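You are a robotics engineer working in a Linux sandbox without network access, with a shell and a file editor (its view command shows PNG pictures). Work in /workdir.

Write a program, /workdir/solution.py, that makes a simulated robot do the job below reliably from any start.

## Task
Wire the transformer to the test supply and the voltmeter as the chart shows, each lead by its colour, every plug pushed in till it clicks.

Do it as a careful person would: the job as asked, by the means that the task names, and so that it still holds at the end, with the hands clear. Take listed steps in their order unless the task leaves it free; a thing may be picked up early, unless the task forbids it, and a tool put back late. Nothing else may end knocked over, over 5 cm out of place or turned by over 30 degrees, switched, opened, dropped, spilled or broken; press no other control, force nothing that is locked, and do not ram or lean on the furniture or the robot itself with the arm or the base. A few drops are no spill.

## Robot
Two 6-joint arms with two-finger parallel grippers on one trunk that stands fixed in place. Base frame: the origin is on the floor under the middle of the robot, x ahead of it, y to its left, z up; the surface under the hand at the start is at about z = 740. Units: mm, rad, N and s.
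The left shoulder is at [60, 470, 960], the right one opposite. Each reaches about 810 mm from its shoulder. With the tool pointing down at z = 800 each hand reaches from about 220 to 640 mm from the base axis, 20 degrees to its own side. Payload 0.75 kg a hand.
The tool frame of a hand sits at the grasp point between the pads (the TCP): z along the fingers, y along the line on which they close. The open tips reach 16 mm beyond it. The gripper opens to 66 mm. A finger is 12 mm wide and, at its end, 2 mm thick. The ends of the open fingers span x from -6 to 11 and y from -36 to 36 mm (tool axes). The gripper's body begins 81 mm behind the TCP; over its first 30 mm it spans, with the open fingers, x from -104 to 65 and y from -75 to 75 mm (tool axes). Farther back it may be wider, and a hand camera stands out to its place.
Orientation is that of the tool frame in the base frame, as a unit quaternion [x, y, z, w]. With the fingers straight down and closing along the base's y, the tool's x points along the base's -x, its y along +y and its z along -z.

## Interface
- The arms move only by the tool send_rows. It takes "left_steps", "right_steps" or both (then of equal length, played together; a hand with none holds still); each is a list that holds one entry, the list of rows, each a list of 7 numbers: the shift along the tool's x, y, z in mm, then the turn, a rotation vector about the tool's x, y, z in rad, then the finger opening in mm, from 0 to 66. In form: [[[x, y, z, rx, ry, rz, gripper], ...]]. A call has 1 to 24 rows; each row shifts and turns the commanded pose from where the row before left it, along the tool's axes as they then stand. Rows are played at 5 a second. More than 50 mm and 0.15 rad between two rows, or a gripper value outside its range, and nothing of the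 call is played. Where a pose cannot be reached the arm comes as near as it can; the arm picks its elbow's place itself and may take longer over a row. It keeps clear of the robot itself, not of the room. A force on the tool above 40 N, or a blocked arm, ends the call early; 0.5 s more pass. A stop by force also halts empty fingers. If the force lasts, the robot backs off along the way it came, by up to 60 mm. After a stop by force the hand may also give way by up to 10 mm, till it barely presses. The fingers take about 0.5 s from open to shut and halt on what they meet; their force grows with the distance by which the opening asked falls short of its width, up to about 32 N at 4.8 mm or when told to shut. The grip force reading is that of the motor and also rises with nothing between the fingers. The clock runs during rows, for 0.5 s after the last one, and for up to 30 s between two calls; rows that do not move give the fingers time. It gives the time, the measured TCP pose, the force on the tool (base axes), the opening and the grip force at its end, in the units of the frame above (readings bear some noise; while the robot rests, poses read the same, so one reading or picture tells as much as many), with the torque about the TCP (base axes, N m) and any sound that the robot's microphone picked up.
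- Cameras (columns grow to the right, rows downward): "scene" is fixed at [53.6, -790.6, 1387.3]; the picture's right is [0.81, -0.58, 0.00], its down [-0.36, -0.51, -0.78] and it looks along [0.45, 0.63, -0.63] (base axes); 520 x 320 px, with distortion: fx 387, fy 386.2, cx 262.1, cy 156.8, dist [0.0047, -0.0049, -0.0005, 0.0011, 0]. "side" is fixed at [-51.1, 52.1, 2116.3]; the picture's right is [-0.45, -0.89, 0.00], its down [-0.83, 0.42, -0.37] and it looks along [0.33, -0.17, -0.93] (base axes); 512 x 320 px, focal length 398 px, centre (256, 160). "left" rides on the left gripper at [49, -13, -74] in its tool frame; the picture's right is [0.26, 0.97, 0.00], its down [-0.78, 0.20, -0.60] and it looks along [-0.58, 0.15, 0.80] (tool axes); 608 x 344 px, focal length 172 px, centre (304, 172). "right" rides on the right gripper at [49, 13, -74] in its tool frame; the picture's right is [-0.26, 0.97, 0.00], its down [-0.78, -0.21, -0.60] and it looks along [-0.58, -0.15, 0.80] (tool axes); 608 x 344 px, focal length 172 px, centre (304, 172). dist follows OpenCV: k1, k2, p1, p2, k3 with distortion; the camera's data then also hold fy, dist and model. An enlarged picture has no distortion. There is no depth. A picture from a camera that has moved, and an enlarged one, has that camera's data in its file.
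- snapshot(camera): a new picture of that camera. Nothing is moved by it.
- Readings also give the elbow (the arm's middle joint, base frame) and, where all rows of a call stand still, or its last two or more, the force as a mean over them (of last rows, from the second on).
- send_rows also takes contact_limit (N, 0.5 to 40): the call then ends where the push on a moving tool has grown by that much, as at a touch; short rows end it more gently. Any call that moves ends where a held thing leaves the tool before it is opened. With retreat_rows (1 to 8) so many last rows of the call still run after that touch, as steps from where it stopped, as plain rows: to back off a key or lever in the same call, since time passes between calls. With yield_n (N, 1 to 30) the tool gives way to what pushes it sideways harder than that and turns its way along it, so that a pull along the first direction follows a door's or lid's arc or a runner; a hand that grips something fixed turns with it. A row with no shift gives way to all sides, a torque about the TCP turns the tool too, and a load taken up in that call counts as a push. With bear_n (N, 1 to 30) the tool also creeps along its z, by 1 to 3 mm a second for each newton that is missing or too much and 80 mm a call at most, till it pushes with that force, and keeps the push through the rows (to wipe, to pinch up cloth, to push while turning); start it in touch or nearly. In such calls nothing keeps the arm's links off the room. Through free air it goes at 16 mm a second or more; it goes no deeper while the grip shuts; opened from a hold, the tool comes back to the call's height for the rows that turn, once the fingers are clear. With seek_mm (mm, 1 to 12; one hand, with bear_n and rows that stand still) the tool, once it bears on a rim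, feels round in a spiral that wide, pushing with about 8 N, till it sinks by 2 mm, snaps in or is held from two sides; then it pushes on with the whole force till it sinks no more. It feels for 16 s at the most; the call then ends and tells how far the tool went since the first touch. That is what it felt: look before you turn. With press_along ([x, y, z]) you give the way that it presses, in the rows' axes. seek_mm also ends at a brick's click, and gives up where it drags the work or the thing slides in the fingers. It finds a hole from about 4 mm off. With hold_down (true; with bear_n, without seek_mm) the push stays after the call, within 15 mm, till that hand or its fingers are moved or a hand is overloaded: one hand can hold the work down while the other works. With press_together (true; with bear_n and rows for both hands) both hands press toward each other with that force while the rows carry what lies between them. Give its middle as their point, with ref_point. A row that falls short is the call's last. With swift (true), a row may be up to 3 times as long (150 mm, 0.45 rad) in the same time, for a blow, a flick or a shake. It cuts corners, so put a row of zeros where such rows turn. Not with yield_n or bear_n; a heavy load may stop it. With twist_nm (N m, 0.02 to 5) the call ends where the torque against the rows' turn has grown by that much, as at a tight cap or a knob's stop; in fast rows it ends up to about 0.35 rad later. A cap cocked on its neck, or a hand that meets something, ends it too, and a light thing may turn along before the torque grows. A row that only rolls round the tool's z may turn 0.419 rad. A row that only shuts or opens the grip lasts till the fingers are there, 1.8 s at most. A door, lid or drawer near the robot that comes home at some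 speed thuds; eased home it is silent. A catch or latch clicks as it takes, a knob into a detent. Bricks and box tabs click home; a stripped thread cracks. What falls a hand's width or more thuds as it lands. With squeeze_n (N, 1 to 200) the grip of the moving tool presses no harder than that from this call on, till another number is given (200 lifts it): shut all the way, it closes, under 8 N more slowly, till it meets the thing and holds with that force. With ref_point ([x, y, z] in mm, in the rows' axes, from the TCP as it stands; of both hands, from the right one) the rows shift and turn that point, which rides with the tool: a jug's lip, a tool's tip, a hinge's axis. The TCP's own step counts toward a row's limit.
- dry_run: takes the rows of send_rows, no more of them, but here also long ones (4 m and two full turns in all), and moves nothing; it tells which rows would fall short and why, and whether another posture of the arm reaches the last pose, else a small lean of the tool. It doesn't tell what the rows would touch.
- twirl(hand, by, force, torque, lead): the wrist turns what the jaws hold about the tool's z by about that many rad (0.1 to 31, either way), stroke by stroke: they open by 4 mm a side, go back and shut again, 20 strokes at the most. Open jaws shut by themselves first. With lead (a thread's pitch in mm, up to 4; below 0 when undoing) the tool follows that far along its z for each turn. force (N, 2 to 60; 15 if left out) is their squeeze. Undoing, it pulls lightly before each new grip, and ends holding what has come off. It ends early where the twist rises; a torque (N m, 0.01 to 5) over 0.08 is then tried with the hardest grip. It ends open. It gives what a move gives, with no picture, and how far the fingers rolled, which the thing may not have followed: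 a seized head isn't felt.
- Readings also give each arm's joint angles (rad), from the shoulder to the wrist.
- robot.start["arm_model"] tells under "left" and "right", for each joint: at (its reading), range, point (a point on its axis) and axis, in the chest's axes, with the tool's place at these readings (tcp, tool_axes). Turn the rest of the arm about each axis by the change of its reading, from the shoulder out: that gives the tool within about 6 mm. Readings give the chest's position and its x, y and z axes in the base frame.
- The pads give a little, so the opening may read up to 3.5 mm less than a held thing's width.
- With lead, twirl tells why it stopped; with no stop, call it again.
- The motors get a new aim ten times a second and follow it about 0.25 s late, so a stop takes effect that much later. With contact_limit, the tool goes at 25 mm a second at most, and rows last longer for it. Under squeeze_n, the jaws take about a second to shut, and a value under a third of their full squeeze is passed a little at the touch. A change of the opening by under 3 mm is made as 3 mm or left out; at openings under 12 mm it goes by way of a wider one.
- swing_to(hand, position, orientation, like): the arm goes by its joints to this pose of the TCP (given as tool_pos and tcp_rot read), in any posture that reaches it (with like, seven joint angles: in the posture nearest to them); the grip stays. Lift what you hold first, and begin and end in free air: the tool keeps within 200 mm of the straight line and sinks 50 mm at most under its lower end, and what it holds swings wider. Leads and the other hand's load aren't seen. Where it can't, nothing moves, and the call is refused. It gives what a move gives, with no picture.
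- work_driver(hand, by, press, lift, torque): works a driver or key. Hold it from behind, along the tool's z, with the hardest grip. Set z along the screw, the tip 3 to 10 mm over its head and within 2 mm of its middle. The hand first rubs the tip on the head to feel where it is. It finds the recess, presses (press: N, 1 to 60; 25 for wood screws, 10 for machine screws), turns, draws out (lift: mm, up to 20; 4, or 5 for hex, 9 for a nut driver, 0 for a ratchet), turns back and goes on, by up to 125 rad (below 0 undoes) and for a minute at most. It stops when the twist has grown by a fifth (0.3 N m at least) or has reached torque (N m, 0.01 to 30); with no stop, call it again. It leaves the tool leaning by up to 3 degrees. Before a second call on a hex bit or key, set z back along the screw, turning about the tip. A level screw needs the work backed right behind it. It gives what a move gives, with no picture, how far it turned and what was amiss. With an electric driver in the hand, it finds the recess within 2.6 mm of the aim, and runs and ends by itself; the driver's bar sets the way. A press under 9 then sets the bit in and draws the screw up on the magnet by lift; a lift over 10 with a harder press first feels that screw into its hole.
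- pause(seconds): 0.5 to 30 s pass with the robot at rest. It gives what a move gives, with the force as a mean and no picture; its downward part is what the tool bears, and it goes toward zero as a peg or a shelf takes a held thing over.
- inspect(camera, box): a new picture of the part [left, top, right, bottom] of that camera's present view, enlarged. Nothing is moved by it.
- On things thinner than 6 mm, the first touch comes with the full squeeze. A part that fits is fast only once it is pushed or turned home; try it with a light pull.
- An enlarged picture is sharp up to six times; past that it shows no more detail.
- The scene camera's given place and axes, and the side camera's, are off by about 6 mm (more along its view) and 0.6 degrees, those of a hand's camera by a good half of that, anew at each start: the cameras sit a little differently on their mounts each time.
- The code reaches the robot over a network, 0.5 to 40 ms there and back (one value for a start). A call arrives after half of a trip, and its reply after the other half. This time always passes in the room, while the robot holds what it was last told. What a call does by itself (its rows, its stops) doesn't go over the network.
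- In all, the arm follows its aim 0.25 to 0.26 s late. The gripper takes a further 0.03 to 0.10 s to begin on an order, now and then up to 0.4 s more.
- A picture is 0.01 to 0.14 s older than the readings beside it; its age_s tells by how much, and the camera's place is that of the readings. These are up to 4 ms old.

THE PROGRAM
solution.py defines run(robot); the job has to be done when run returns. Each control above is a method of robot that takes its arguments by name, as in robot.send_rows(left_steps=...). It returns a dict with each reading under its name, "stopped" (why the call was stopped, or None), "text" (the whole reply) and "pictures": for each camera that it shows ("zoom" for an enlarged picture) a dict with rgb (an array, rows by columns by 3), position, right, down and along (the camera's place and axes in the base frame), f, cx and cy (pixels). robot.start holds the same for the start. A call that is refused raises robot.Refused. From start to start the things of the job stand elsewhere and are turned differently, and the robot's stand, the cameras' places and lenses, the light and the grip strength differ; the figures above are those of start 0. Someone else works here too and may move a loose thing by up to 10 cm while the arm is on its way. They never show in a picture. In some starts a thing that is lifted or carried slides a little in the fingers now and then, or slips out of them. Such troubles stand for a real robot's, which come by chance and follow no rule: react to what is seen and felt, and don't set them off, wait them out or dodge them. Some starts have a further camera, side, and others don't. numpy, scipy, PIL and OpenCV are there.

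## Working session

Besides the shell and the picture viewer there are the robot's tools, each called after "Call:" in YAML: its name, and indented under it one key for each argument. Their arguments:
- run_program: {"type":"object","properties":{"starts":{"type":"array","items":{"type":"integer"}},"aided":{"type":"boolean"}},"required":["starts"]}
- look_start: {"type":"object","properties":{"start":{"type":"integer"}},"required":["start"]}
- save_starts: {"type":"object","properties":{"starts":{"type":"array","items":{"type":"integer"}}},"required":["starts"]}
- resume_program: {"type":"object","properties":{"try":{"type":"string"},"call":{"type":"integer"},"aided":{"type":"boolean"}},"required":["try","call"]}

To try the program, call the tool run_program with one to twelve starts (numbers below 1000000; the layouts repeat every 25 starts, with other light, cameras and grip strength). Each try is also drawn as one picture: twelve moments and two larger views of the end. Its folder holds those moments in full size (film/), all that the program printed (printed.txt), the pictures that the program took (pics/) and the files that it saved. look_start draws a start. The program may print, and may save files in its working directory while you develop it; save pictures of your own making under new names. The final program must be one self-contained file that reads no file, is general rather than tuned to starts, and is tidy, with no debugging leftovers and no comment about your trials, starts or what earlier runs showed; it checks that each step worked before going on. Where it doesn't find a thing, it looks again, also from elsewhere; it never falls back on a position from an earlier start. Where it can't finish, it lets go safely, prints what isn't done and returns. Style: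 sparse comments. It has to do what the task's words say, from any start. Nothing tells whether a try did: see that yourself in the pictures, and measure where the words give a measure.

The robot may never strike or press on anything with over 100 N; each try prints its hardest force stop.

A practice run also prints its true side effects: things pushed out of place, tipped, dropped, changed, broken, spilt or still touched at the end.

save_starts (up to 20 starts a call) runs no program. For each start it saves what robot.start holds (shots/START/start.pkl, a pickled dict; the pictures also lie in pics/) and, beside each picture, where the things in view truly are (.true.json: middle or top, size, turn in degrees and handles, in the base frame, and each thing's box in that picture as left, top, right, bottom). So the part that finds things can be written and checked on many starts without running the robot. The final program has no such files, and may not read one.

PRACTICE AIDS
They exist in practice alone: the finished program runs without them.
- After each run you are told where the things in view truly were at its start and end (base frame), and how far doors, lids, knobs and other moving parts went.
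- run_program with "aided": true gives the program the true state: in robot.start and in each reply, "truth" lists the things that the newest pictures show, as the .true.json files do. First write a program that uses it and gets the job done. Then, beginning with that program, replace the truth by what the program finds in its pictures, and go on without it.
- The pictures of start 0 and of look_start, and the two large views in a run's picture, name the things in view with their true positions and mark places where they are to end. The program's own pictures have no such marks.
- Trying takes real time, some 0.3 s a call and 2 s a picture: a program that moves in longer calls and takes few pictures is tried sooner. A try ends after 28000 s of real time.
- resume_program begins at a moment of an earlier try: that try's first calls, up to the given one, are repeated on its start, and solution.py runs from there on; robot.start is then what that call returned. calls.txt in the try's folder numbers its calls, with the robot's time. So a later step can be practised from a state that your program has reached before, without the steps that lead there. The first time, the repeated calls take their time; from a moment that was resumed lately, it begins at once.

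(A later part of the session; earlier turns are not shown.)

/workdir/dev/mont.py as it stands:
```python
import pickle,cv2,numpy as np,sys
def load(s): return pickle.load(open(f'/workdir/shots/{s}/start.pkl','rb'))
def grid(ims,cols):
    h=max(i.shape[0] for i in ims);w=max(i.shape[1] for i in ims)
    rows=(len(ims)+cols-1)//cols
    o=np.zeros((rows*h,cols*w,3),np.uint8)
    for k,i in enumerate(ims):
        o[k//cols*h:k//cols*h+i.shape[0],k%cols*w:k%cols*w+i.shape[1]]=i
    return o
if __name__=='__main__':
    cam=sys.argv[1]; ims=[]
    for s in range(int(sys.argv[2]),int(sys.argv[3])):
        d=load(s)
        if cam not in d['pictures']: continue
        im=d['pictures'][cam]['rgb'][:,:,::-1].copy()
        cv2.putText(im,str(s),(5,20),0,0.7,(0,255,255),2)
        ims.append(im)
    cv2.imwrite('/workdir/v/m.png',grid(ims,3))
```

Call:
run_program:
  starts: [0]
  aided: true

```text
start 0: the program ran to its end; ended at 13 s after 22 calls; force stops 1, the hardest at 40 N; side effects: none; picture: runs/003_start0/film.png
truly, at the start (base frame, mm): brown lead middle [295.0, 93.0, 744.0]; brown plug middle [407.0, 96.0, 747.0], turned -107.0 degrees; brown plug middle [386.0, 28.0, 746.0], turned -107.0 degrees; blue lead middle [329.0, 166.0, 744.0]; blue plug middle [403.0, 250.0, 746.0], turned -60.0 degrees; blue plug middle [439.0, 188.0, 746.0], turned -61.0 degrees; green lead middle [328.0, -96.0, 743.0]; green plug middle [428.0, -45.0, 746.0], turned -82.0 degrees; green plug middle [438.0, -116.0, 746.0], turned -82.0 degrees; black lead middle [246.0, -409.0, 743.0]; black plug middle [307.0, -315.0, 746.0], turned -52.0 degrees; black plug middle [351.0, -372.0, 746.0], turned -52.0 degrees; red lead middle [364.0, -274.0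, 743.0]; red plug middle [471.0, -248.0, 746.0], turned -92.0 degrees; red plug middle [469.0, -320.0, 746.0], turned -92.0 degrees; rewound transformer middle [587.0, -100.0, 792.0], turned -90.0 degrees
truly, at the end (base frame, mm): brown lead middle [295.0, 93.0, 744.0]; brown plug middle [407.0, 96.0, 747.0], turned -107.0 degrees; brown plug middle [386.0, 28.0, 746.0], turned -107.0 degrees; blue lead middle [329.0, 166.0, 744.0]; blue plug middle [403.0, 250.0, 746.0], turned -60.0 degrees; blue plug middle [439.0, 188.0, 746.0], turned -61.0 degrees; green lead middle [328.0, -96.0, 743.0]; green plug middle [428.0, -45.0, 746.0], turned -82.0 degrees; green plug middle [438.0, -116.0, 746.0], turned -82.0 degrees; black lead middle [246.0, -409.0, 743.0]; black plug middle [307.0, -315.0, 746.0], turned -52.0 degrees; black plug middle [351.0, -372.0, 746.0], turned -52.0 degrees; red lead middle [364.0, -274.0, 743.0]; red plug middle [471.0, -248.0, 746.0], turned -92.0 degrees; red plug middle [469.0, -320.0, 746.0], turned -92.0 degrees; rewound transformer middle [587.0, -100.0, 792.0], turned -90.0 degrees
.5, 4.3] 5.1 None []
left [204, 100, 404, 250] (344, 608, 3) {'position': array([367.9,  86.4, 833.8]), 'right': array([-0.2212,  0.9665, -0.1304]), 'down': array([0.3758, 0.2079, 0.9031]), 'along': array([ 0.8999,  0.1508, -0.4091]), 'f': 393.9, 'cx': 304.0, 'cy': 165.1, 'age_s': 0.045} None
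scene [130, 30, 280, 150] (321, 520, 3) {'position': array([  53.6, -790.6, 1387.3]), 'right': array([ 0.8139, -0.581 ,  0.    ]), 'down': array([-0.3638, -0.5097, -0.7797]), 'along': array([ 0.453 ,  0.6346, -0.6262]), 'f': 1034.0, 'cx': 412.5, 'cy': 339.0, 'age_s': 0.042} None
left to [430. -70. 800.] err [ 1.7  0.9 15.9] [-1.11 -0.49  0.18] [-4.2, 7.8, 1.0] 7.3 stopped in row 6 (left hand): the force on the tool passed its limit at 40 N (the readings are from after the stop); the commanded pose is now the measured one []
left [154, 70, 454, 270] (344, 608, 3) {'position': array([352. , -81.4, 855.7]), 'right': array([-0.2229,  0.9633, -0.1493]), 'down': array([0.3643, 0.2244, 0.9038]), 'along': array([ 0.9042,  0.1471, -0.401 ]), 'f': 295.4, 'cx': 304.0, 'cy': 175.4, 'age_s': 0.035} None
scene [130, 50, 330, 200] (321, 520, 3) {'position': array([  53.6, -790.6, 1387.3]), 'right': array([ 0.8139, -0.581 ,  0.    ]), 'down': array([-0.3638, -0.5097, -0.7797]), 'along': array([ 0.453 ,  0.6346, -0.6262]), 'f': 826.6, 'cx': 328.7, 'cy': 228.4, 'age_s': 0.021} None
left to [350. 200. 950.] err [2.2 1.  5.9] [-1.42 -0.63 -0.02] [7.9, -11.4, 0.6] 10.1 None []
right to [ 430. -280.  900.] err [ 4.5 -0.6  5.4] [ 0.54 -0.38 -0.69] [2.6, 0.9, 7.5] 12.1 None []
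right to [ 450. -280.  800.] err [1.1 1.1 5.3] [ 0.2  -0.27 -0.3 ] [-6.4, -2.2, 4.6] 13.4 None []
right [204, 100, 404, 250] (344, 608, 3) {'position': array([ 371.7, -266.3,  844.7]), 'right': array([0.2248, 0.9654, 0.1328]), 'down': array([ 0.3679, -0.2103,  0.9057]), 'along': array([ 0.9022, -0.1547, -0.4024]), 'f': 393.9, 'cx': 304.0, 'cy': 165.1, 'age_s': 0.033} None
scene [150, 80, 370, 240] (321, 520, 3) {'position': array([  53.6, -790.6, 1387.3]), 'right': array([ 0.8139, -0.581 ,  0.    ]), 'down': array([-0.3638, -0.5097, -0.7797]), 'along': array([ 0.453 ,  0.6346, -0.6262]), 'f': 774.5, 'cx': 264.3, 'cy': 153.8, 'age_s': 0.038} None
side [180, 80, 380, 240] (320, 512, 3) {'position': array([ -51.1,   52.1, 2116.3]), 'right': array([-0.4546, -0.8907,  0.    ]), 'down': array([-0.8281,  0.4227, -0.3681]), 'along': array([ 0.3279, -0.1674, -0.9298]), 'f': 796.0, 'cx': 208.0, 'cy': 160.0, 'age_s': 0.026} None
```

```bash
cd /workdir/runs/003_start0; ls . pics film; cat calls.txt | cut -c1-250; cut -c1-900 printed.txt
```

```text
.:
calls.txt
film
film.png
log.pkl
pics
printed.txt
solution.py

film:
00_0s.png
01_0s.png
02_5s.png
03_5s.png
04_5s.png
05_5s.png
06_10s.png
07_10s.png
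08_10s.png
09_10s.png
10_13s.png
11_13s.png

pics:
000_left.json
000_left.png
000_right.json
000_right.png
000_scene.json
000_scene.png
000_side.json
000_side.png
005_left.json
005_left.png
006_zoom.json
006_zoom.png
007_zoom.json
007_zoom.png
010_left.json
010_left.png
011_zoom.json
011_zoom.png
012_zoom.json
012_zoom.png
014_left.json
014_left.png
015_zoom.json
015_zoom.png
016_zoom.json
016_zoom.png
021_right.json
021_right.png
022_zoom.json
022_zoom.png
023_zoom.json
023_zoom.png
024_zoom.json
024_zoom.png
1 1.6 s send_rows
2 2.3 s send_rows
3 3.0 s send_rows
4 3.9 s send_rows
5 3.9 s snapshot
6 3.9 s inspect
7 4.0 s inspect
8 5.1 s send_rows
9 5.1 s snapshot
10 5.1 s inspect
11 5.1 s inspect
12 7.3 s send_rows
13 7.3 s snapshot
14 7.4 s inspect
15 7.4 s inspect
16 10.1 s send_rows
17 12.1 s send_rows
18 13.4 s send_rows
19 13.4 s snapshot
20 13.5 s inspect
21 13.5 s inspect
22 13.5 s inspect
[{'name': 'brown lead', 'centre': [295.0, 93.0, 744.0], 'corners': [[255.0, 137.0, 742.0], [236.0, 74.0, 742.0], [362.0, 35.0, 746.0], [384.0, 103.0, 748.0]], 'top_z': 748.0}, {'name': 'brown plug', 'centre': [407.0, 96.0, 747.0], 'size': [13.0, 13.0, 53.0], 'yaw': -107.0, 'tilt': 88, 'foot_top_z': [740.0, 754.0]}, {'name': 'brown plug', 'centre': [386.0, 28.0, 746.0], 'size': [13.0, 13.0, 53.0], 'yaw': -107.0, 'tilt': 90, 'foot_top_z': [740.0, 753.0]}, {'name': 'blue lead', 'centre': [329.0, 166.0, 744.0], 'corners': [[382.0, 238.0, 746.0], [267.0, 163.0, 746.0], [293.0, 113.0, 744.0], [417.0, 176.0, 746.0]], 'top_z': 746.0}, {'name': 'blue plug', 'centre': [403.0, 250.0, 746.0], 'size': [13.0, 13.0, 53.0], 'yaw': -60.0, 'tilt': 90, 'foot_top_z': [740.0, 753.0]}, {'name': 'blue plug', 'centre': [439.0, 188.0, 746.0], 'size': [13.0, 13.0, 53.0], 'yaw': -61.0, 'tilt': 90, 'foot_top_z':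 [7
left to [400. 100. 900.] err [-1.   0.1 -7.4] [0.77 0.82 0.21] [10.3, -15.8, -2.1] 1.6 None []
time: 1.6
left_tool_pos: [399.0, 100.1, 892.6]
left_tcp_rot: [0.0, 0.968, 0.007, 0.252]
left_force: [10.3, -15.8, -2.1]
left_moment: [0.21, 0.14, 0.18]
left_finger_gap: 65.9
left_grasp_force: 0.1
left_joint angles: [0.997, 0.431, 0.0, 1.628, -0.567, 0.887, 1.318]
left_elbow: [158.1, 319.1, 1208.1]
right_tool_pos: [363.4, -307.8, 1092.8]
right_tcp_rot: [-0.002, 1.0, -0.002, -0.005]
right_force: [-1.3, -0.9, -0.5]
right_moment: [-0.07, 0.06, -0.02]
right_finger_gap: 65.9
right_grasp_force: 0.1
right_joint angles: [0.49, -0.038, 0.0, 1.508, 0.002, 1.684, 0.487]
right_elbow: [102.0, -446.9, 1262.1]
left joints allow a turn about the tool's z of: [4.363, -1.745]
chest position: [0.1, -0.0, 960.1]
chest axes: [[1.0, 0.0, 0.0], [0.0, 1.0, 0.0], [0.0, 0.0, 1.0]]
dict_keys(['stopped', 'text', 'time', 'left_tool_pos', 'left_tcp_rot', 'left_force', 'left_moment', 'left_finger_gap', 'left_grasp_force', 'left_joint angles', 'left_elbow', 'right_tool_pos', 'right_tcp_rot', 'right_force', 'right_moment', 'right_finger_gap', 'right_grasp_force', 'right_joint angles', 'right_elbow', "left joints allow a turn about the tool's z of", 'chest position', 'chest axes', 'truth', 'pictures'])
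left to [400. 100. 900.] err [-0.6  0.6 -7.2] [0.8  0.45 0.1 ] [9.6, -16.5, -1.8] 2.3 None []
left to [400. 100. 900.] err [-0.7  0.6 -7.2] [0.8  0.45 0.1 ] [9.5, -14.9, -2.6] 3.0 None []
left to [430. 100. 850.] err [-5.2  0.4  4.5] [-0.19 -0.13 -0.17] [-9.1, 12.5, 2.2] 3.9 None []
taken
left [0, 0, 608, 344] (344, 608, 3) {'position': array([345.5,  88. , 894.1]), 'right': array([-0.2189,  0.9669, -0.1307]), 'down': array([0.3724, 0.2065, 0.9048]), 'along': array([ 0.9019,  0.1494, -0.4054]), 'f': 171.7, 'cx': 304.0, 'cy': 172.0, 'age_s': 0.029} None
1.00 times; it has an f, cx and cy of its own
left [204, 100, 404, 250] (344, 608, 3) {'position': array([345.6,  87.9, 893.9]), 'right': array([-0.2189,  0.9669, -0.1306]), 'down': array([0.3724, 0.2065, 0.9048]), 'along': array([ 0.9019,  0.1494, -0.4054]), 'f': 393.9, 'cx': 304.0, 'cy': 165.1, 'age_s': 0.049} None
left to [450. 100. 790.] err [-2.8 -1.1  3.9] [-0.22  0.09 -0.06] [-9.9, 12.5, 4.3] 5.1 None []
left [204, 100, 404, 250] (344, 608, 3) {'position': array([367.9,  86.4, 833.8]), 'right': array([-0.2212,  0.9665, -0.1304]), 'down': array([0.3758, 0.2079, 0.9031]), 'along': array([ 0.8999,  0.1508, -0.4091]), 'f': 393.9, 'cx': 304.0, 'cy': 165.1, 'age_s': 0.045} None
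scene [130, 30, 280, 150] (321, 520, 3) {'position': array([  53.6, -790.6, 1387.3]), 'right': array([ 0.8139, -0.581 ,  0.    ]), 'down': array([-0.3638, -0.5097, -0.7797]), 'along': array([ 0.453 ,  0.6346, -0.6262]), 'f': 1034.0, 'cx': 412.5, 'cy': 339.0, 'age_s': 0.042} None
left to [430. -70. 800.] err [ 1.7  0.9 15.9] [-1.11 -0.49  0.18] [-4.2, 7.8, 1.0] 7.3 stopped in row 6 (left hand): the force on the tool passed its limit at 40 N (the readings are from after the stop); the commanded pose is now the measured one []
left [154, 70, 454, 270] (344, 608, 3) {'position': array([352. , -81.4, 855.7]), 'right': array([-0.2229,  0.9633, -0.1493]), 'down': array([0.3643, 0.2244, 0.9038]), 'along': array([ 0.9042,  0.1471, -0.401 ]), 'f': 295.4, 'cx': 304.0, 'cy': 175.4, 'age_s': 0.035} None
scene [130, 50, 330, 200] (321, 520, 3) {'position': array([  53.6, -790.6, 1387.3]), 'right': array([ 0.8139, -0.581 ,  0.    ]), 'down': array([-0.3638, -0.5097, -0.7797]), 'along': array([ 0.453 ,  0.6346, -0.6262]), 'f': 826.6, 'cx': 328.7, 'cy': 228.4, 'age_s': 0.021} None
left to [350. 200. 950.] err [2.2 1.  5.9] [-1.42 -0.63 -0.02] [7.9, -11.4, 0.6] 10.1 None []
right to [ 430. -280.  900.] err [ 4.5 -0.6  5.4] [ 0.54 -0.38 -0.69] [2.6, 0.9, 7.5] 12.1 None []
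right to [ 450. -280.  800.] err [1.1 1.1 5.3] [ 0.2  -0.27 -0.3 ] [-6.4, -2.2, 4.6] 13.4 None []
right [204, 100, 404, 250] (344, 608, 3) {'position': array([ 371.7, -266.3,  844.7]), 'right': array([0.2248, 0.9654, 0.1328]), 'down': array([ 0.3679, -0.2103,  0.9057]), 'along': array([ 0.9022, -0.1547, -0.4024]), 'f': 393.9, 'cx': 304.0, 'cy': 165.1, 'age_s': 0.033} None
scene [150, 80, 370, 240] (321, 520, 3) {'position': array([  53.6, -790.6, 1387.3]), 'right': array([ 0.8139, -0.581 ,  0.    ]), 'down': array([-0.3638, -0.5097, -0.7797]), 'along': array([ 0.453 ,  0.6346, -0.6262]), 'f': 774.5, 'cx': 264.3, 'cy': 153.8, 'age_s': 0.038} None
side [180, 80, 380, 240] (320, 512, 3) {'position': array([ -51.1,   52.1, 2116.3]), 'right': array([-0.4546, -0.8907,  0.    ]), 'down': array([-0.8281,  0.4227, -0.3681]), 'along': array([ 0.3279, -0.1674, -0.9298]), 'f': 796.0, 'cx': 208.0, 'cy': 160.0, 'age_s': 0.026} None
```

View /workdir/runs/003_start0/film.png

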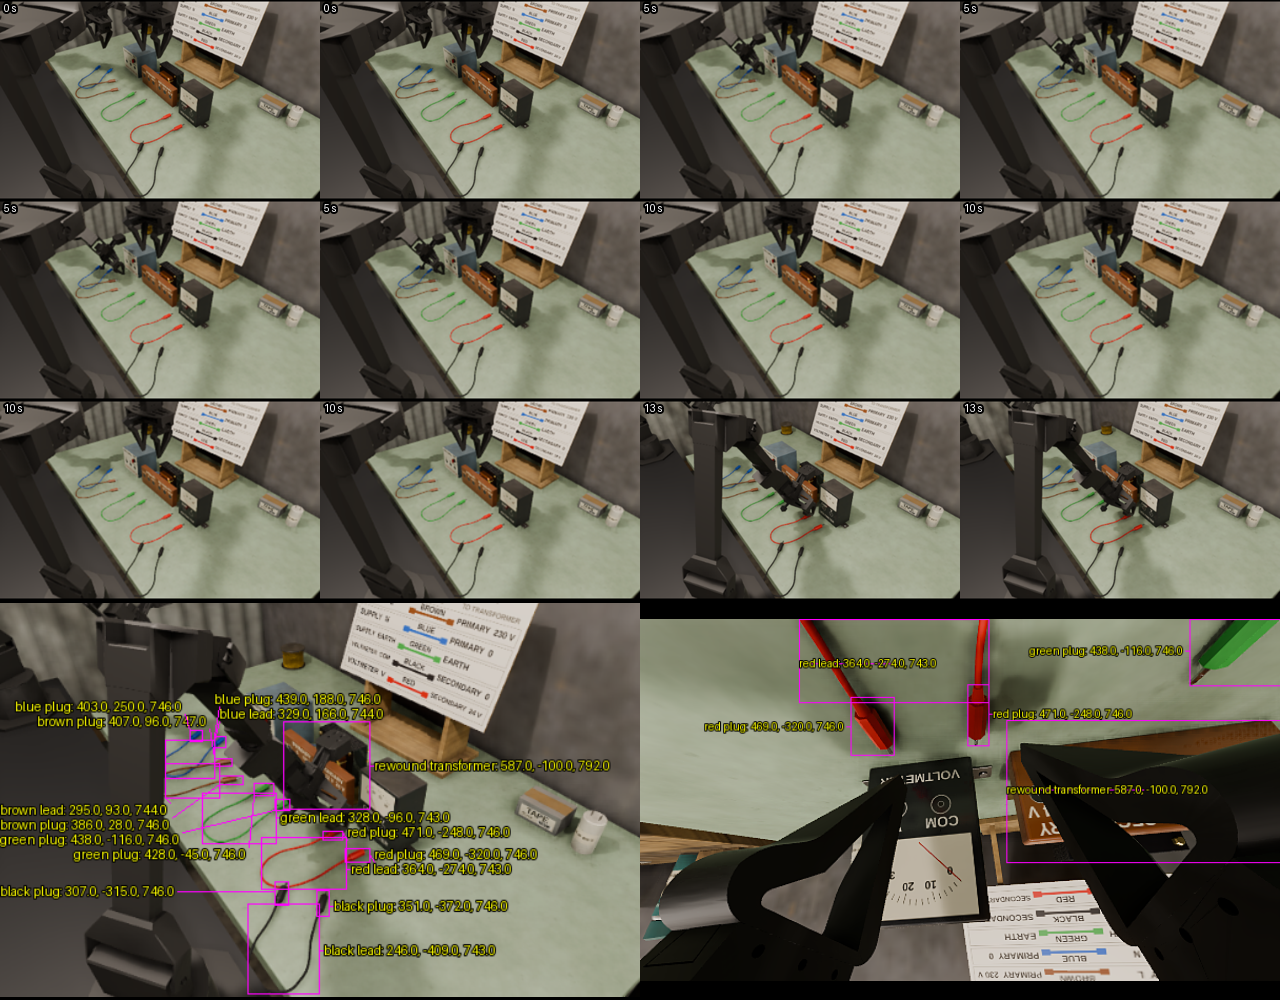

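```bash
cd /workdir; cat > dev/g.py <<'E'
import sys,cv2,glob
sys.path.insert(0,'/workdir/dev')
from mont import grid
# usage: g.py cols scale [r] files...
cols=int(sys.argv[1]); sc=float(sys.argv[2]); fs=sys.argv[3:]
rot=fs[0]=='r'
if rot: fs=fs[1:]
ims=[]
for f in fs:
    im=cv2.imread(f)
    if rot and im.shape[1]==608: im=im[::-1,::-1].copy()
    im=cv2.resize(im,None,fx=sc,fy=sc,interpolation=cv2.INTER_AREA if sc<1 else cv2.INTER_CUBIC)
    cv2.putText(im,f.split('/')[-1][:-4],(3,14),0,0.5,(0,255,255),1)
    ims.append(im)
cv2.imwrite('/workdir/v/m.png',grid(ims,cols))
E
cd runs/003_start0/pics; python3 /workdir/dev/g.py 3 1 r 005_left.png 007_zoom.png 010_left.png 011_zoom.png 012_zoom.png 014_left.png 015_zoom.png 016_zoom.png 021_right.png 022_zoom.png 023_zoom.png 024_zoom.png
```

```text
(no output)
```

View /workdir/v/m.png

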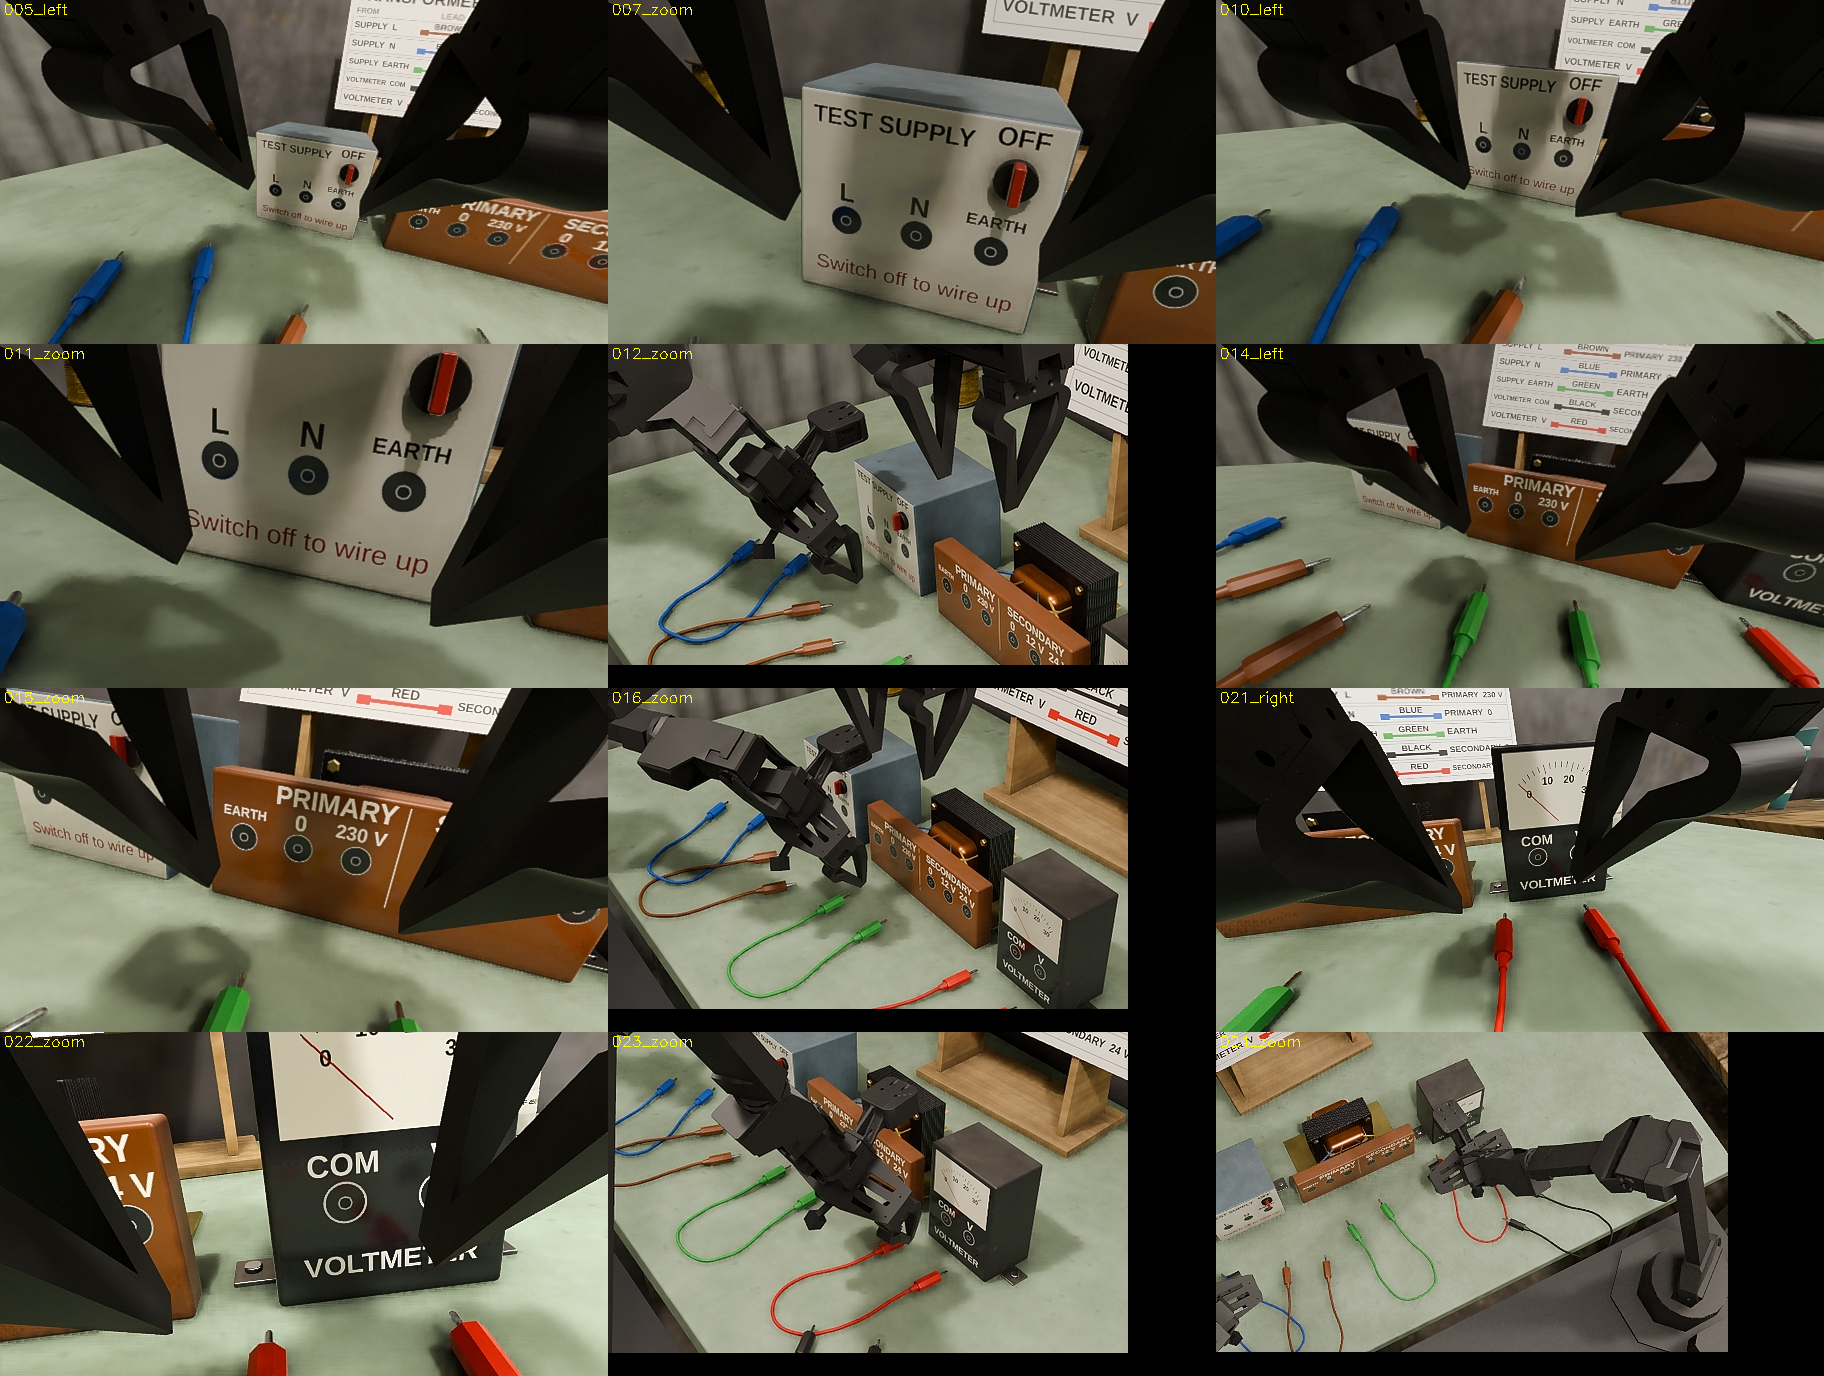

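```bash
cd /workdir; df -h . | tail -1; python3 - <<'E'
import pickle,json,glob
import numpy as np
from scipy.spatial.transform import Rotation as Ro
np.set_printoptions(precision=3,suppress=True,linewidth=200)
def fk(m,q):
    p=np.array(m['tcp']);R=np.array(m['tool_axes']).T
    for j in range(6,-1,-1):
        if j==2: continue
        a=np.array(m['axis'][j]);r=Ro.from_rotvec(a/np.linalg.norm(a)*(q[j]-m['at'][j])).as_matrix();c=np.array(m['point'][j])
        p=r@(p-c)+c;R=r@R
    return p,R
def home(m):
    out=[]
    for k in (0,1,3,4,5,6):
        p=np.array(m['point'][k]);a0=np.array(m['axis'][k])
        for j in range(k-1,-1,-1):
            if j==2: continue
            a=np.array(m['axis'][j]);r=Ro.from_rotvec(a/np.linalg.norm(a)*(-m['at'][j])).as_matrix();c=np.array(m['point'][j])
            p=r@(p-c)+c;a0=r@a0
        out.append((p,a0))
    return out
for s in range(25):
    d=pickle.load(open(f'/workdir/shots/{s}/start.pkl','rb'))
    o=[]
    for h in('left','right'):
        c=d['pictures'][h];R=Ro.from_quat(d[h+'_tcp_rot']).as_matrix()
        o+=[R.T@(c['position']-d[h+'_tool_pos']),R.T@c['along'],c['f'],c['rgb'].shape[:2],c.get('dist')]
    if s<8 or any(x is not None for x in (o[4],o[9])) or o[2]!=171.7: print(s,*o)
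    if s<2:
        for h in('left','right'):
            m=d['arm_model'][h]
            for x in home(m): print('   ',*x)
            p,R=fk(m,[0]*7);print(p,R.round(3).tolist())
print([ (pickle.load(open(f'/workdir/shots/{s}/start.pkl','rb'))['pictures']['scene']['f']) for s in range(25)])
log=pickle.load(open('runs/003_start0/log.pkl','rb'))
m=pickle.load(open(f'/workdir/shots/0/start.pkl','rb'))['arm_model']
for r in log:
    if 'left_tool_pos' in r:
        o=[]
        for h in('left','right'):
            p,R=fk(m[h],r[h+'_joint angles'])
            o+=[p+[0,0,960]-r[h+'_tool_pos'],np.degrees(Ro.from_matrix(R.T@Ro.from_quat(r[h+'_tcp_rot']).as_matrix()).as_rotvec())]
        print(*o,r['left_joint angles'])
print(log[4].keys(),log[5].keys())
E
```

```text
/dev/vda        252G  1.5G   80G   2% /
0 [ 48.996 -12.757 -74.396] [-0.577  0.152  0.802] 171.7 (344, 608) None [ 48.689  12.597 -73.767] [-0.576 -0.153  0.803] 171.7 (344, 608) None
    [ 60.  470.  -48.1] [ 0.  0. -1.]
    [ 60. 470.   0.] [-0.  1.  0.]
    [119.577 469.997 299.992] [-0.  1. -0.]
    [119.563 470.06  499.98 ] [-0. -0. -1.]
    [119.613 469.995 600.023] [-0.  1.  0.]
    [119.643 470.042 704.738] [-0.  0. -1.]
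[119.607 470.017 799.75 ] [[1.0, 0.001, -0.001], [-0.001, 1.0, -0.0], [0.001, 0.0, 1.0]]
    [  60. -470.  -48.] [0. 0. 1.]
    [  60. -470.    0.] [0. 1. 0.]
    [ 119.609 -470.027  300.033] [ 0.  1. -0.]
    [ 119.683 -469.99   499.993] [ 0. -0.  1.]
    [ 119.671 -470.039  599.998] [-0.  1.  0.]
    [ 119.708 -469.992  704.807] [ 0. -0.  1.]
[ 119.586 -470.002  799.713] [[1.0, -0.001, -0.001], [0.001, 1.0, -0.0], [0.001, 0.0, 1.0]]
1 [ 48.897 -12.554 -74.44 ] [-0.576  0.154  0.803] 171.7 (344, 608) None [ 49.071  12.753 -74.082] [-0.577 -0.153  0.803] 171.7 (344, 608) None
    [ 60.  470.  -48.1] [ 0.  0. -1.]
    [ 60. 470.   0.] [-0.  1.  0.]
    [119.554 469.993 299.988] [-0.  1. -0.]
    [119.513 470.001 499.974] [ 0.  0. -1.]
    [119.542 470.005 599.971] [-0.  1.  0.]
    [119.519 469.989 704.681] [ 0.  0. -1.]
[119.396 469.97  799.689] [[1.0, 0.001, -0.001], [-0.001, 1.0, -0.0], [0.001, 0.0, 1.0]]
    [  60. -470.  -48.] [0. 0. 1.]
    [  60. -470.    0.] [0. 1. 0.]
    [ 119.5   -469.991  299.996] [0. 1. 0.]
    [ 119.453 -470.04   500.024] [-0.  0.  1.]
    [ 119.478 -470.026  600.004] [ 0.  1. -0.]
    [ 119.441 -469.927  704.707] [-0. -0.  1.]
[ 119.331 -470.016  799.711] [[1.0, -0.001, -0.001], [0.001, 1.0, -0.0], [0.001, 0.0, 1.0]]
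2 [ 48.72  -12.705 -74.266] [-0.577  0.152  0.802] 171.7 (344, 608) None [ 48.945  12.606 -74.111] [-0.577 -0.153  0.802] 171.7 (344, 608) None
3 [ 48.168 -13.4   -74.326] [-0.576  0.154  0.803] 171.7 (344, 608) None [ 48.145  13.258 -74.149] [-0.576 -0.153  0.803] 171.7 (344, 608) None
4 [ 48.217 -12.957 -73.845] [-0.577  0.155  0.802] 171.7 (344, 608) None [ 48.317  13.603 -74.022] [-0.577 -0.152  0.803] 171.7 (344, 608) None
5 [ 49.447 -13.106 -74.467] [-0.577  0.153  0.802] 171.7 (344, 608) None [ 48.744  12.156 -73.883] [-0.577 -0.153  0.803] 171.7 (344, 608) None
6 [ 48.722 -13.399 -74.718] [-0.577  0.153  0.802] 171.7 (344, 608) None [ 48.067  12.802 -74.022] [-0.576 -0.153  0.803] 171.7 (344, 608) None
7 [ 48.77  -12.603 -74.368] [-0.576  0.152  0.803] 171.7 (344, 608) None [ 49.044  12.956 -73.886] [-0.576 -0.154  0.803] 171.7 (344, 608) None
[387.0, 396.3, 411.8, 402.6, 417.8, 347.8, 410.3, 380.3, 367.6, 374.3, 363.1, 341.0, 410.3, 406.0, 374.9, 403.8, 387.6, 380.7, 437.5, 395.6, 417.3, 385.5, 412.9, 386.1, 383.1]
[-0.577 -0.277 -0.2  ] [ 0.09  -0.058  0.02 ] [ 0.145  0.094 -0.297] [-0.007 -0.072 -0.096] [0.997, 0.431, 0.0, 1.628, -0.567, 0.887, 1.318]
[-0.587 -0.111 -0.312] [-0.005 -0.059 -0.122] [ 0.145  0.094 -0.297] [-0.007 -0.072 -0.096] [0.997, 0.428, 0.0, 1.635, -0.576, 0.88, 1.321]
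[-0.487 -0.111 -0.312] [-0.005 -0.059 -0.122] [ 0.145  0.094 -0.297] [-0.007 -0.072 -0.096] [0.997, 0.428, 0.0, 1.635, -0.576, 0.88, 1.321]
[ 0.355 -0.016 -0.049] [ 0.021  0.011 -0.066] [ 0.145  0.094 -0.297] [-0.007 -0.072 -0.096] [0.948, 0.525, 0.0, 1.618, -0.62, 0.771, 1.347]
[0.679 0.451 0.22 ] [0.049 0.005 0.054] [ 0.045  0.094 -0.397] [-0.007 -0.072 -0.096] [0.909, 0.682, 0.0, 1.566, -0.681, 0.67, 1.405]
[ 0.52   0.248 -0.337] [ 0.005  0.06  -0.015] [ 0.045 -0.006 -0.397] [-0.007 -0.072 -0.096] [1.103, 1.203, 0.0, 0.45, -0.489, 1.253, 1.21]
[-0.314  0.027  0.241] [ 0.041 -0.014 -0.002] [ 0.045 -0.006 -0.397] [-0.007 -0.072 -0.096] [0.948, -0.009, 0.0, 2.037, -0.564, 0.848, 1.276]
[ 0.337  0.244 -0.277] [ 0.105 -0.032  0.117] [-0.112 -0.259 -0.084] [ 0.011 -0.004  0.063] [0.944, -0.012, 0.0, 2.04, -0.56, 0.848, 1.272]
[ 0.084  0.431 -0.066] [ 0.105 -0.032  0.117] [-0.146 -0.387 -0.321] [-0.03  -0.059  0.001] [0.944, -0.014, 0.0, 2.042, -0.56, 0.848, 1.272]
dict_keys(['stopped', 'text', 'taken', 'truth', 'pictures']) dict_keys(['stopped', 'text', '1.00 times; it has an f, cx and cy of its own', 'truth', 'pictures'])
```

```bash
cd /workdir; cat > dev/base.py <<'E'
import numpy as np, pickle, cv2
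from scipy.spatial.transform import Rotation as Ro
np.set_printoptions(precision=2,suppress=True,linewidth=200)
def rx(a): c,s=np.cos(a),np.sin(a); return np.array([[1,0,0],[0,c,-s],[0,s,c]])
def ry(a): c,s=np.cos(a),np.sin(a); return np.array([[c,0,s],[0,1,0],[-s,0,c]])
def rz(a): c,s=np.cos(a),np.sin(a); return np.array([[c,-s,0],[s,c,0],[0,0,1]])
def tool_R(tilt, yaw=0.0, roll=0.0):
    return rz(np.radians(yaw))@rx(np.radians(roll))@ry(np.pi-np.radians(tilt))
SH={'left':np.array([60,470,960.]),'right':np.array([60,-470,960.])}
SG={'left':-1,'right':1}
def fk(h,q):
    R1=rz(q[0])@ry(q[1]);R2=R1@ry(q[2]);R=R2@rz(q[3])@ry(q[4])@rz(q[5])
    return SH[h]+R1@[59.55,0,300]+R2[:,2]*300+R[:,2]*199.7,R
def ik(h,p,R):
    w=p-R[:,2]*199.7-SH[h]
    a0=np.arctan2(w[1],w[0]);r=np.hypot(w[0],w[1]);d=np.hypot(r,w[2])
    L1=np.hypot(59.55,300);o=np.arctan2(59.55,300)
    c=(d*d-L1*L1-300*300)/(2*L1*300)
    if abs(c)>1: return None
    e=np.arccos(c)
    q1=np.arctan2(r,w[2])-np.arctan2(300*np.sin(e),L1+300*np.cos(e))-o
    q2=e+o
    M=(rz(a0)@ry(q1+q2)).T@R
    return np.array([a0,q1,q2,np.arctan2(M[1,2],M[0,2]),np.arccos(np.clip(M[2,2],-1,1)),np.arctan2(M[2,1],-M[2,0])])
def qread(h,r):
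    q=np.delete(r[h+'_joint angles'],2);s=SG[h]
    return q*[s,1,1,s,1,s]
def pose(h,r): return np.array(r[h+'_tool_pos']),Ro.from_quat(r[h+'_tcp_rot']).as_matrix()
class Rig:
    def __init__(s,robot):
        s.robot=robot; s.r=robot.start
        s.cmd={h:pose(h,s.r) for h in SH}; s.log=[]; s.g={'left':66,'right':66}
        s.log.append(('start',{k:v for k,v in s.r.items()}))
    def rows(s,h,p,R,g,step=20,astep=0.1,hold=0):
        p0,R0=s.cmd[h]; p=np.array(p,float)
        rv=Ro.from_matrix(R0.T@R).as_rotvec()
        n=int(min(22-hold,max(1,np.ceil(np.linalg.norm(p-p0)/step),np.ceil(np.linalg.norm(rv)/astep))))
        w=np.array([1.]) if n==1 else np.array([.5]+[1]*(n-1)+[.5]); w/=w.sum()
        rows=[];Rc=R0
        for a in w:
            rows.append([*(Rc.T@(p-p0)*a),*(rv*a),g]); Rc=Rc@Ro.from_rotvec(rv*a).as_matrix()
        rows+=[[0,0,0,0,0,0,g]]*hold
        return [[list(map(float,x)) for x in rows]]
    def go(s,h,p,R=None,g=None,step=20,hold=0,quiet=False,**kw):
        if R is None: R=s.cmd[h][1]
        if g is None: g=s.g[h]
        s.g[h]=g; p=np.array(p,float)
        r=s.robot.send_rows(**{h+'_steps':s.rows(h,p,R,g,step,hold=hold)},**kw)
        s.cmd[h]=(p,R); s.r=r
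        if r['stopped'] and 'now the measured' in r['stopped']: s.cmd[h]=pose(h,r)
        if not quiet or r['stopped']: print(len(s.log),h,'to',p,'err',pose(h,r)[0]-p,'F',r[h+'_force'],'gap',r[h+'_finger_gap'],r[h+'_grasp_force'],r['time'],r['stopped'] or '',r.get('sound',''))
        s.log.append(('go',h,p,R,g,r))
        return r
    def look(s,c,box=None):
        r=s.robot.inspect(camera=c,box=[int(x) for x in box]) if box else s.robot.snapshot(camera=c)
        z=r['pictures']['zoom' if box else c]
        s.log.append(('pic',c,box,z,s.r,r.get('truth')))
        return z
    def save(s): pickle.dump(s.log,open('log.pkl','wb'))
E
cat > dev/exp1.py <<'E'
def run(robot):
    g=Rig(robot); rng=np.random.default_rng(1)
    T=[t for t in robot.start['truth'] if 'transformer' in t['name']][0]['centre']
    X=T[0]-67;Y=T[1]
    g.go('right',[330,-330,1000],tool_R(20))
    Z=[204,100,404,213]
    for h,ys in(('left',[210,130,60]),('right',[-185,-120,-60,30])):
        g.go(h,[X-120,Y+ys[0],900],tool_R(25))
        for y in ys:
            for (dx,z,t,yaw,roll) in((130,860,25,0,0),(60,810,30,0,0)):
                p=np.array([X-dx,Y+y,z]);R=tool_R(t,yaw,roll)
                q=ik(h,p,R)
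                if q is None or q[1]>1.1: print('skip',p); continue
                g.go(h,p,R,hold=2)
                g.look(h); g.look(h,[228,100,380,186] if dx==130 else [204,80,404,193])
        p=np.array([X-70,Y+ys[1],830.])
        g.go(h,p,tool_R(30))
        for k in range(40):
            d=rng.normal(size=3)*rng.choice([1,3,8])
            g.go(h,p+d,Ro.from_rotvec(rng.normal(size=3)*rng.choice([0,0.02])).as_matrix()@tool_R(30),quiet=True,hold=int(rng.choice([0,2])))
        for gap in(30,13,0):
            g.go(h,p,g=gap,hold=3); g.look(h,[254,120,354,177])
        g.look(h)
        g.go(h,p,g=66)
        g.go(h,[330,-SG[h]*330,1000],tool_R(20))
    g.save()
E
cat dev/base.py dev/exp1.py > solution.py
```

```text
(no output)
```

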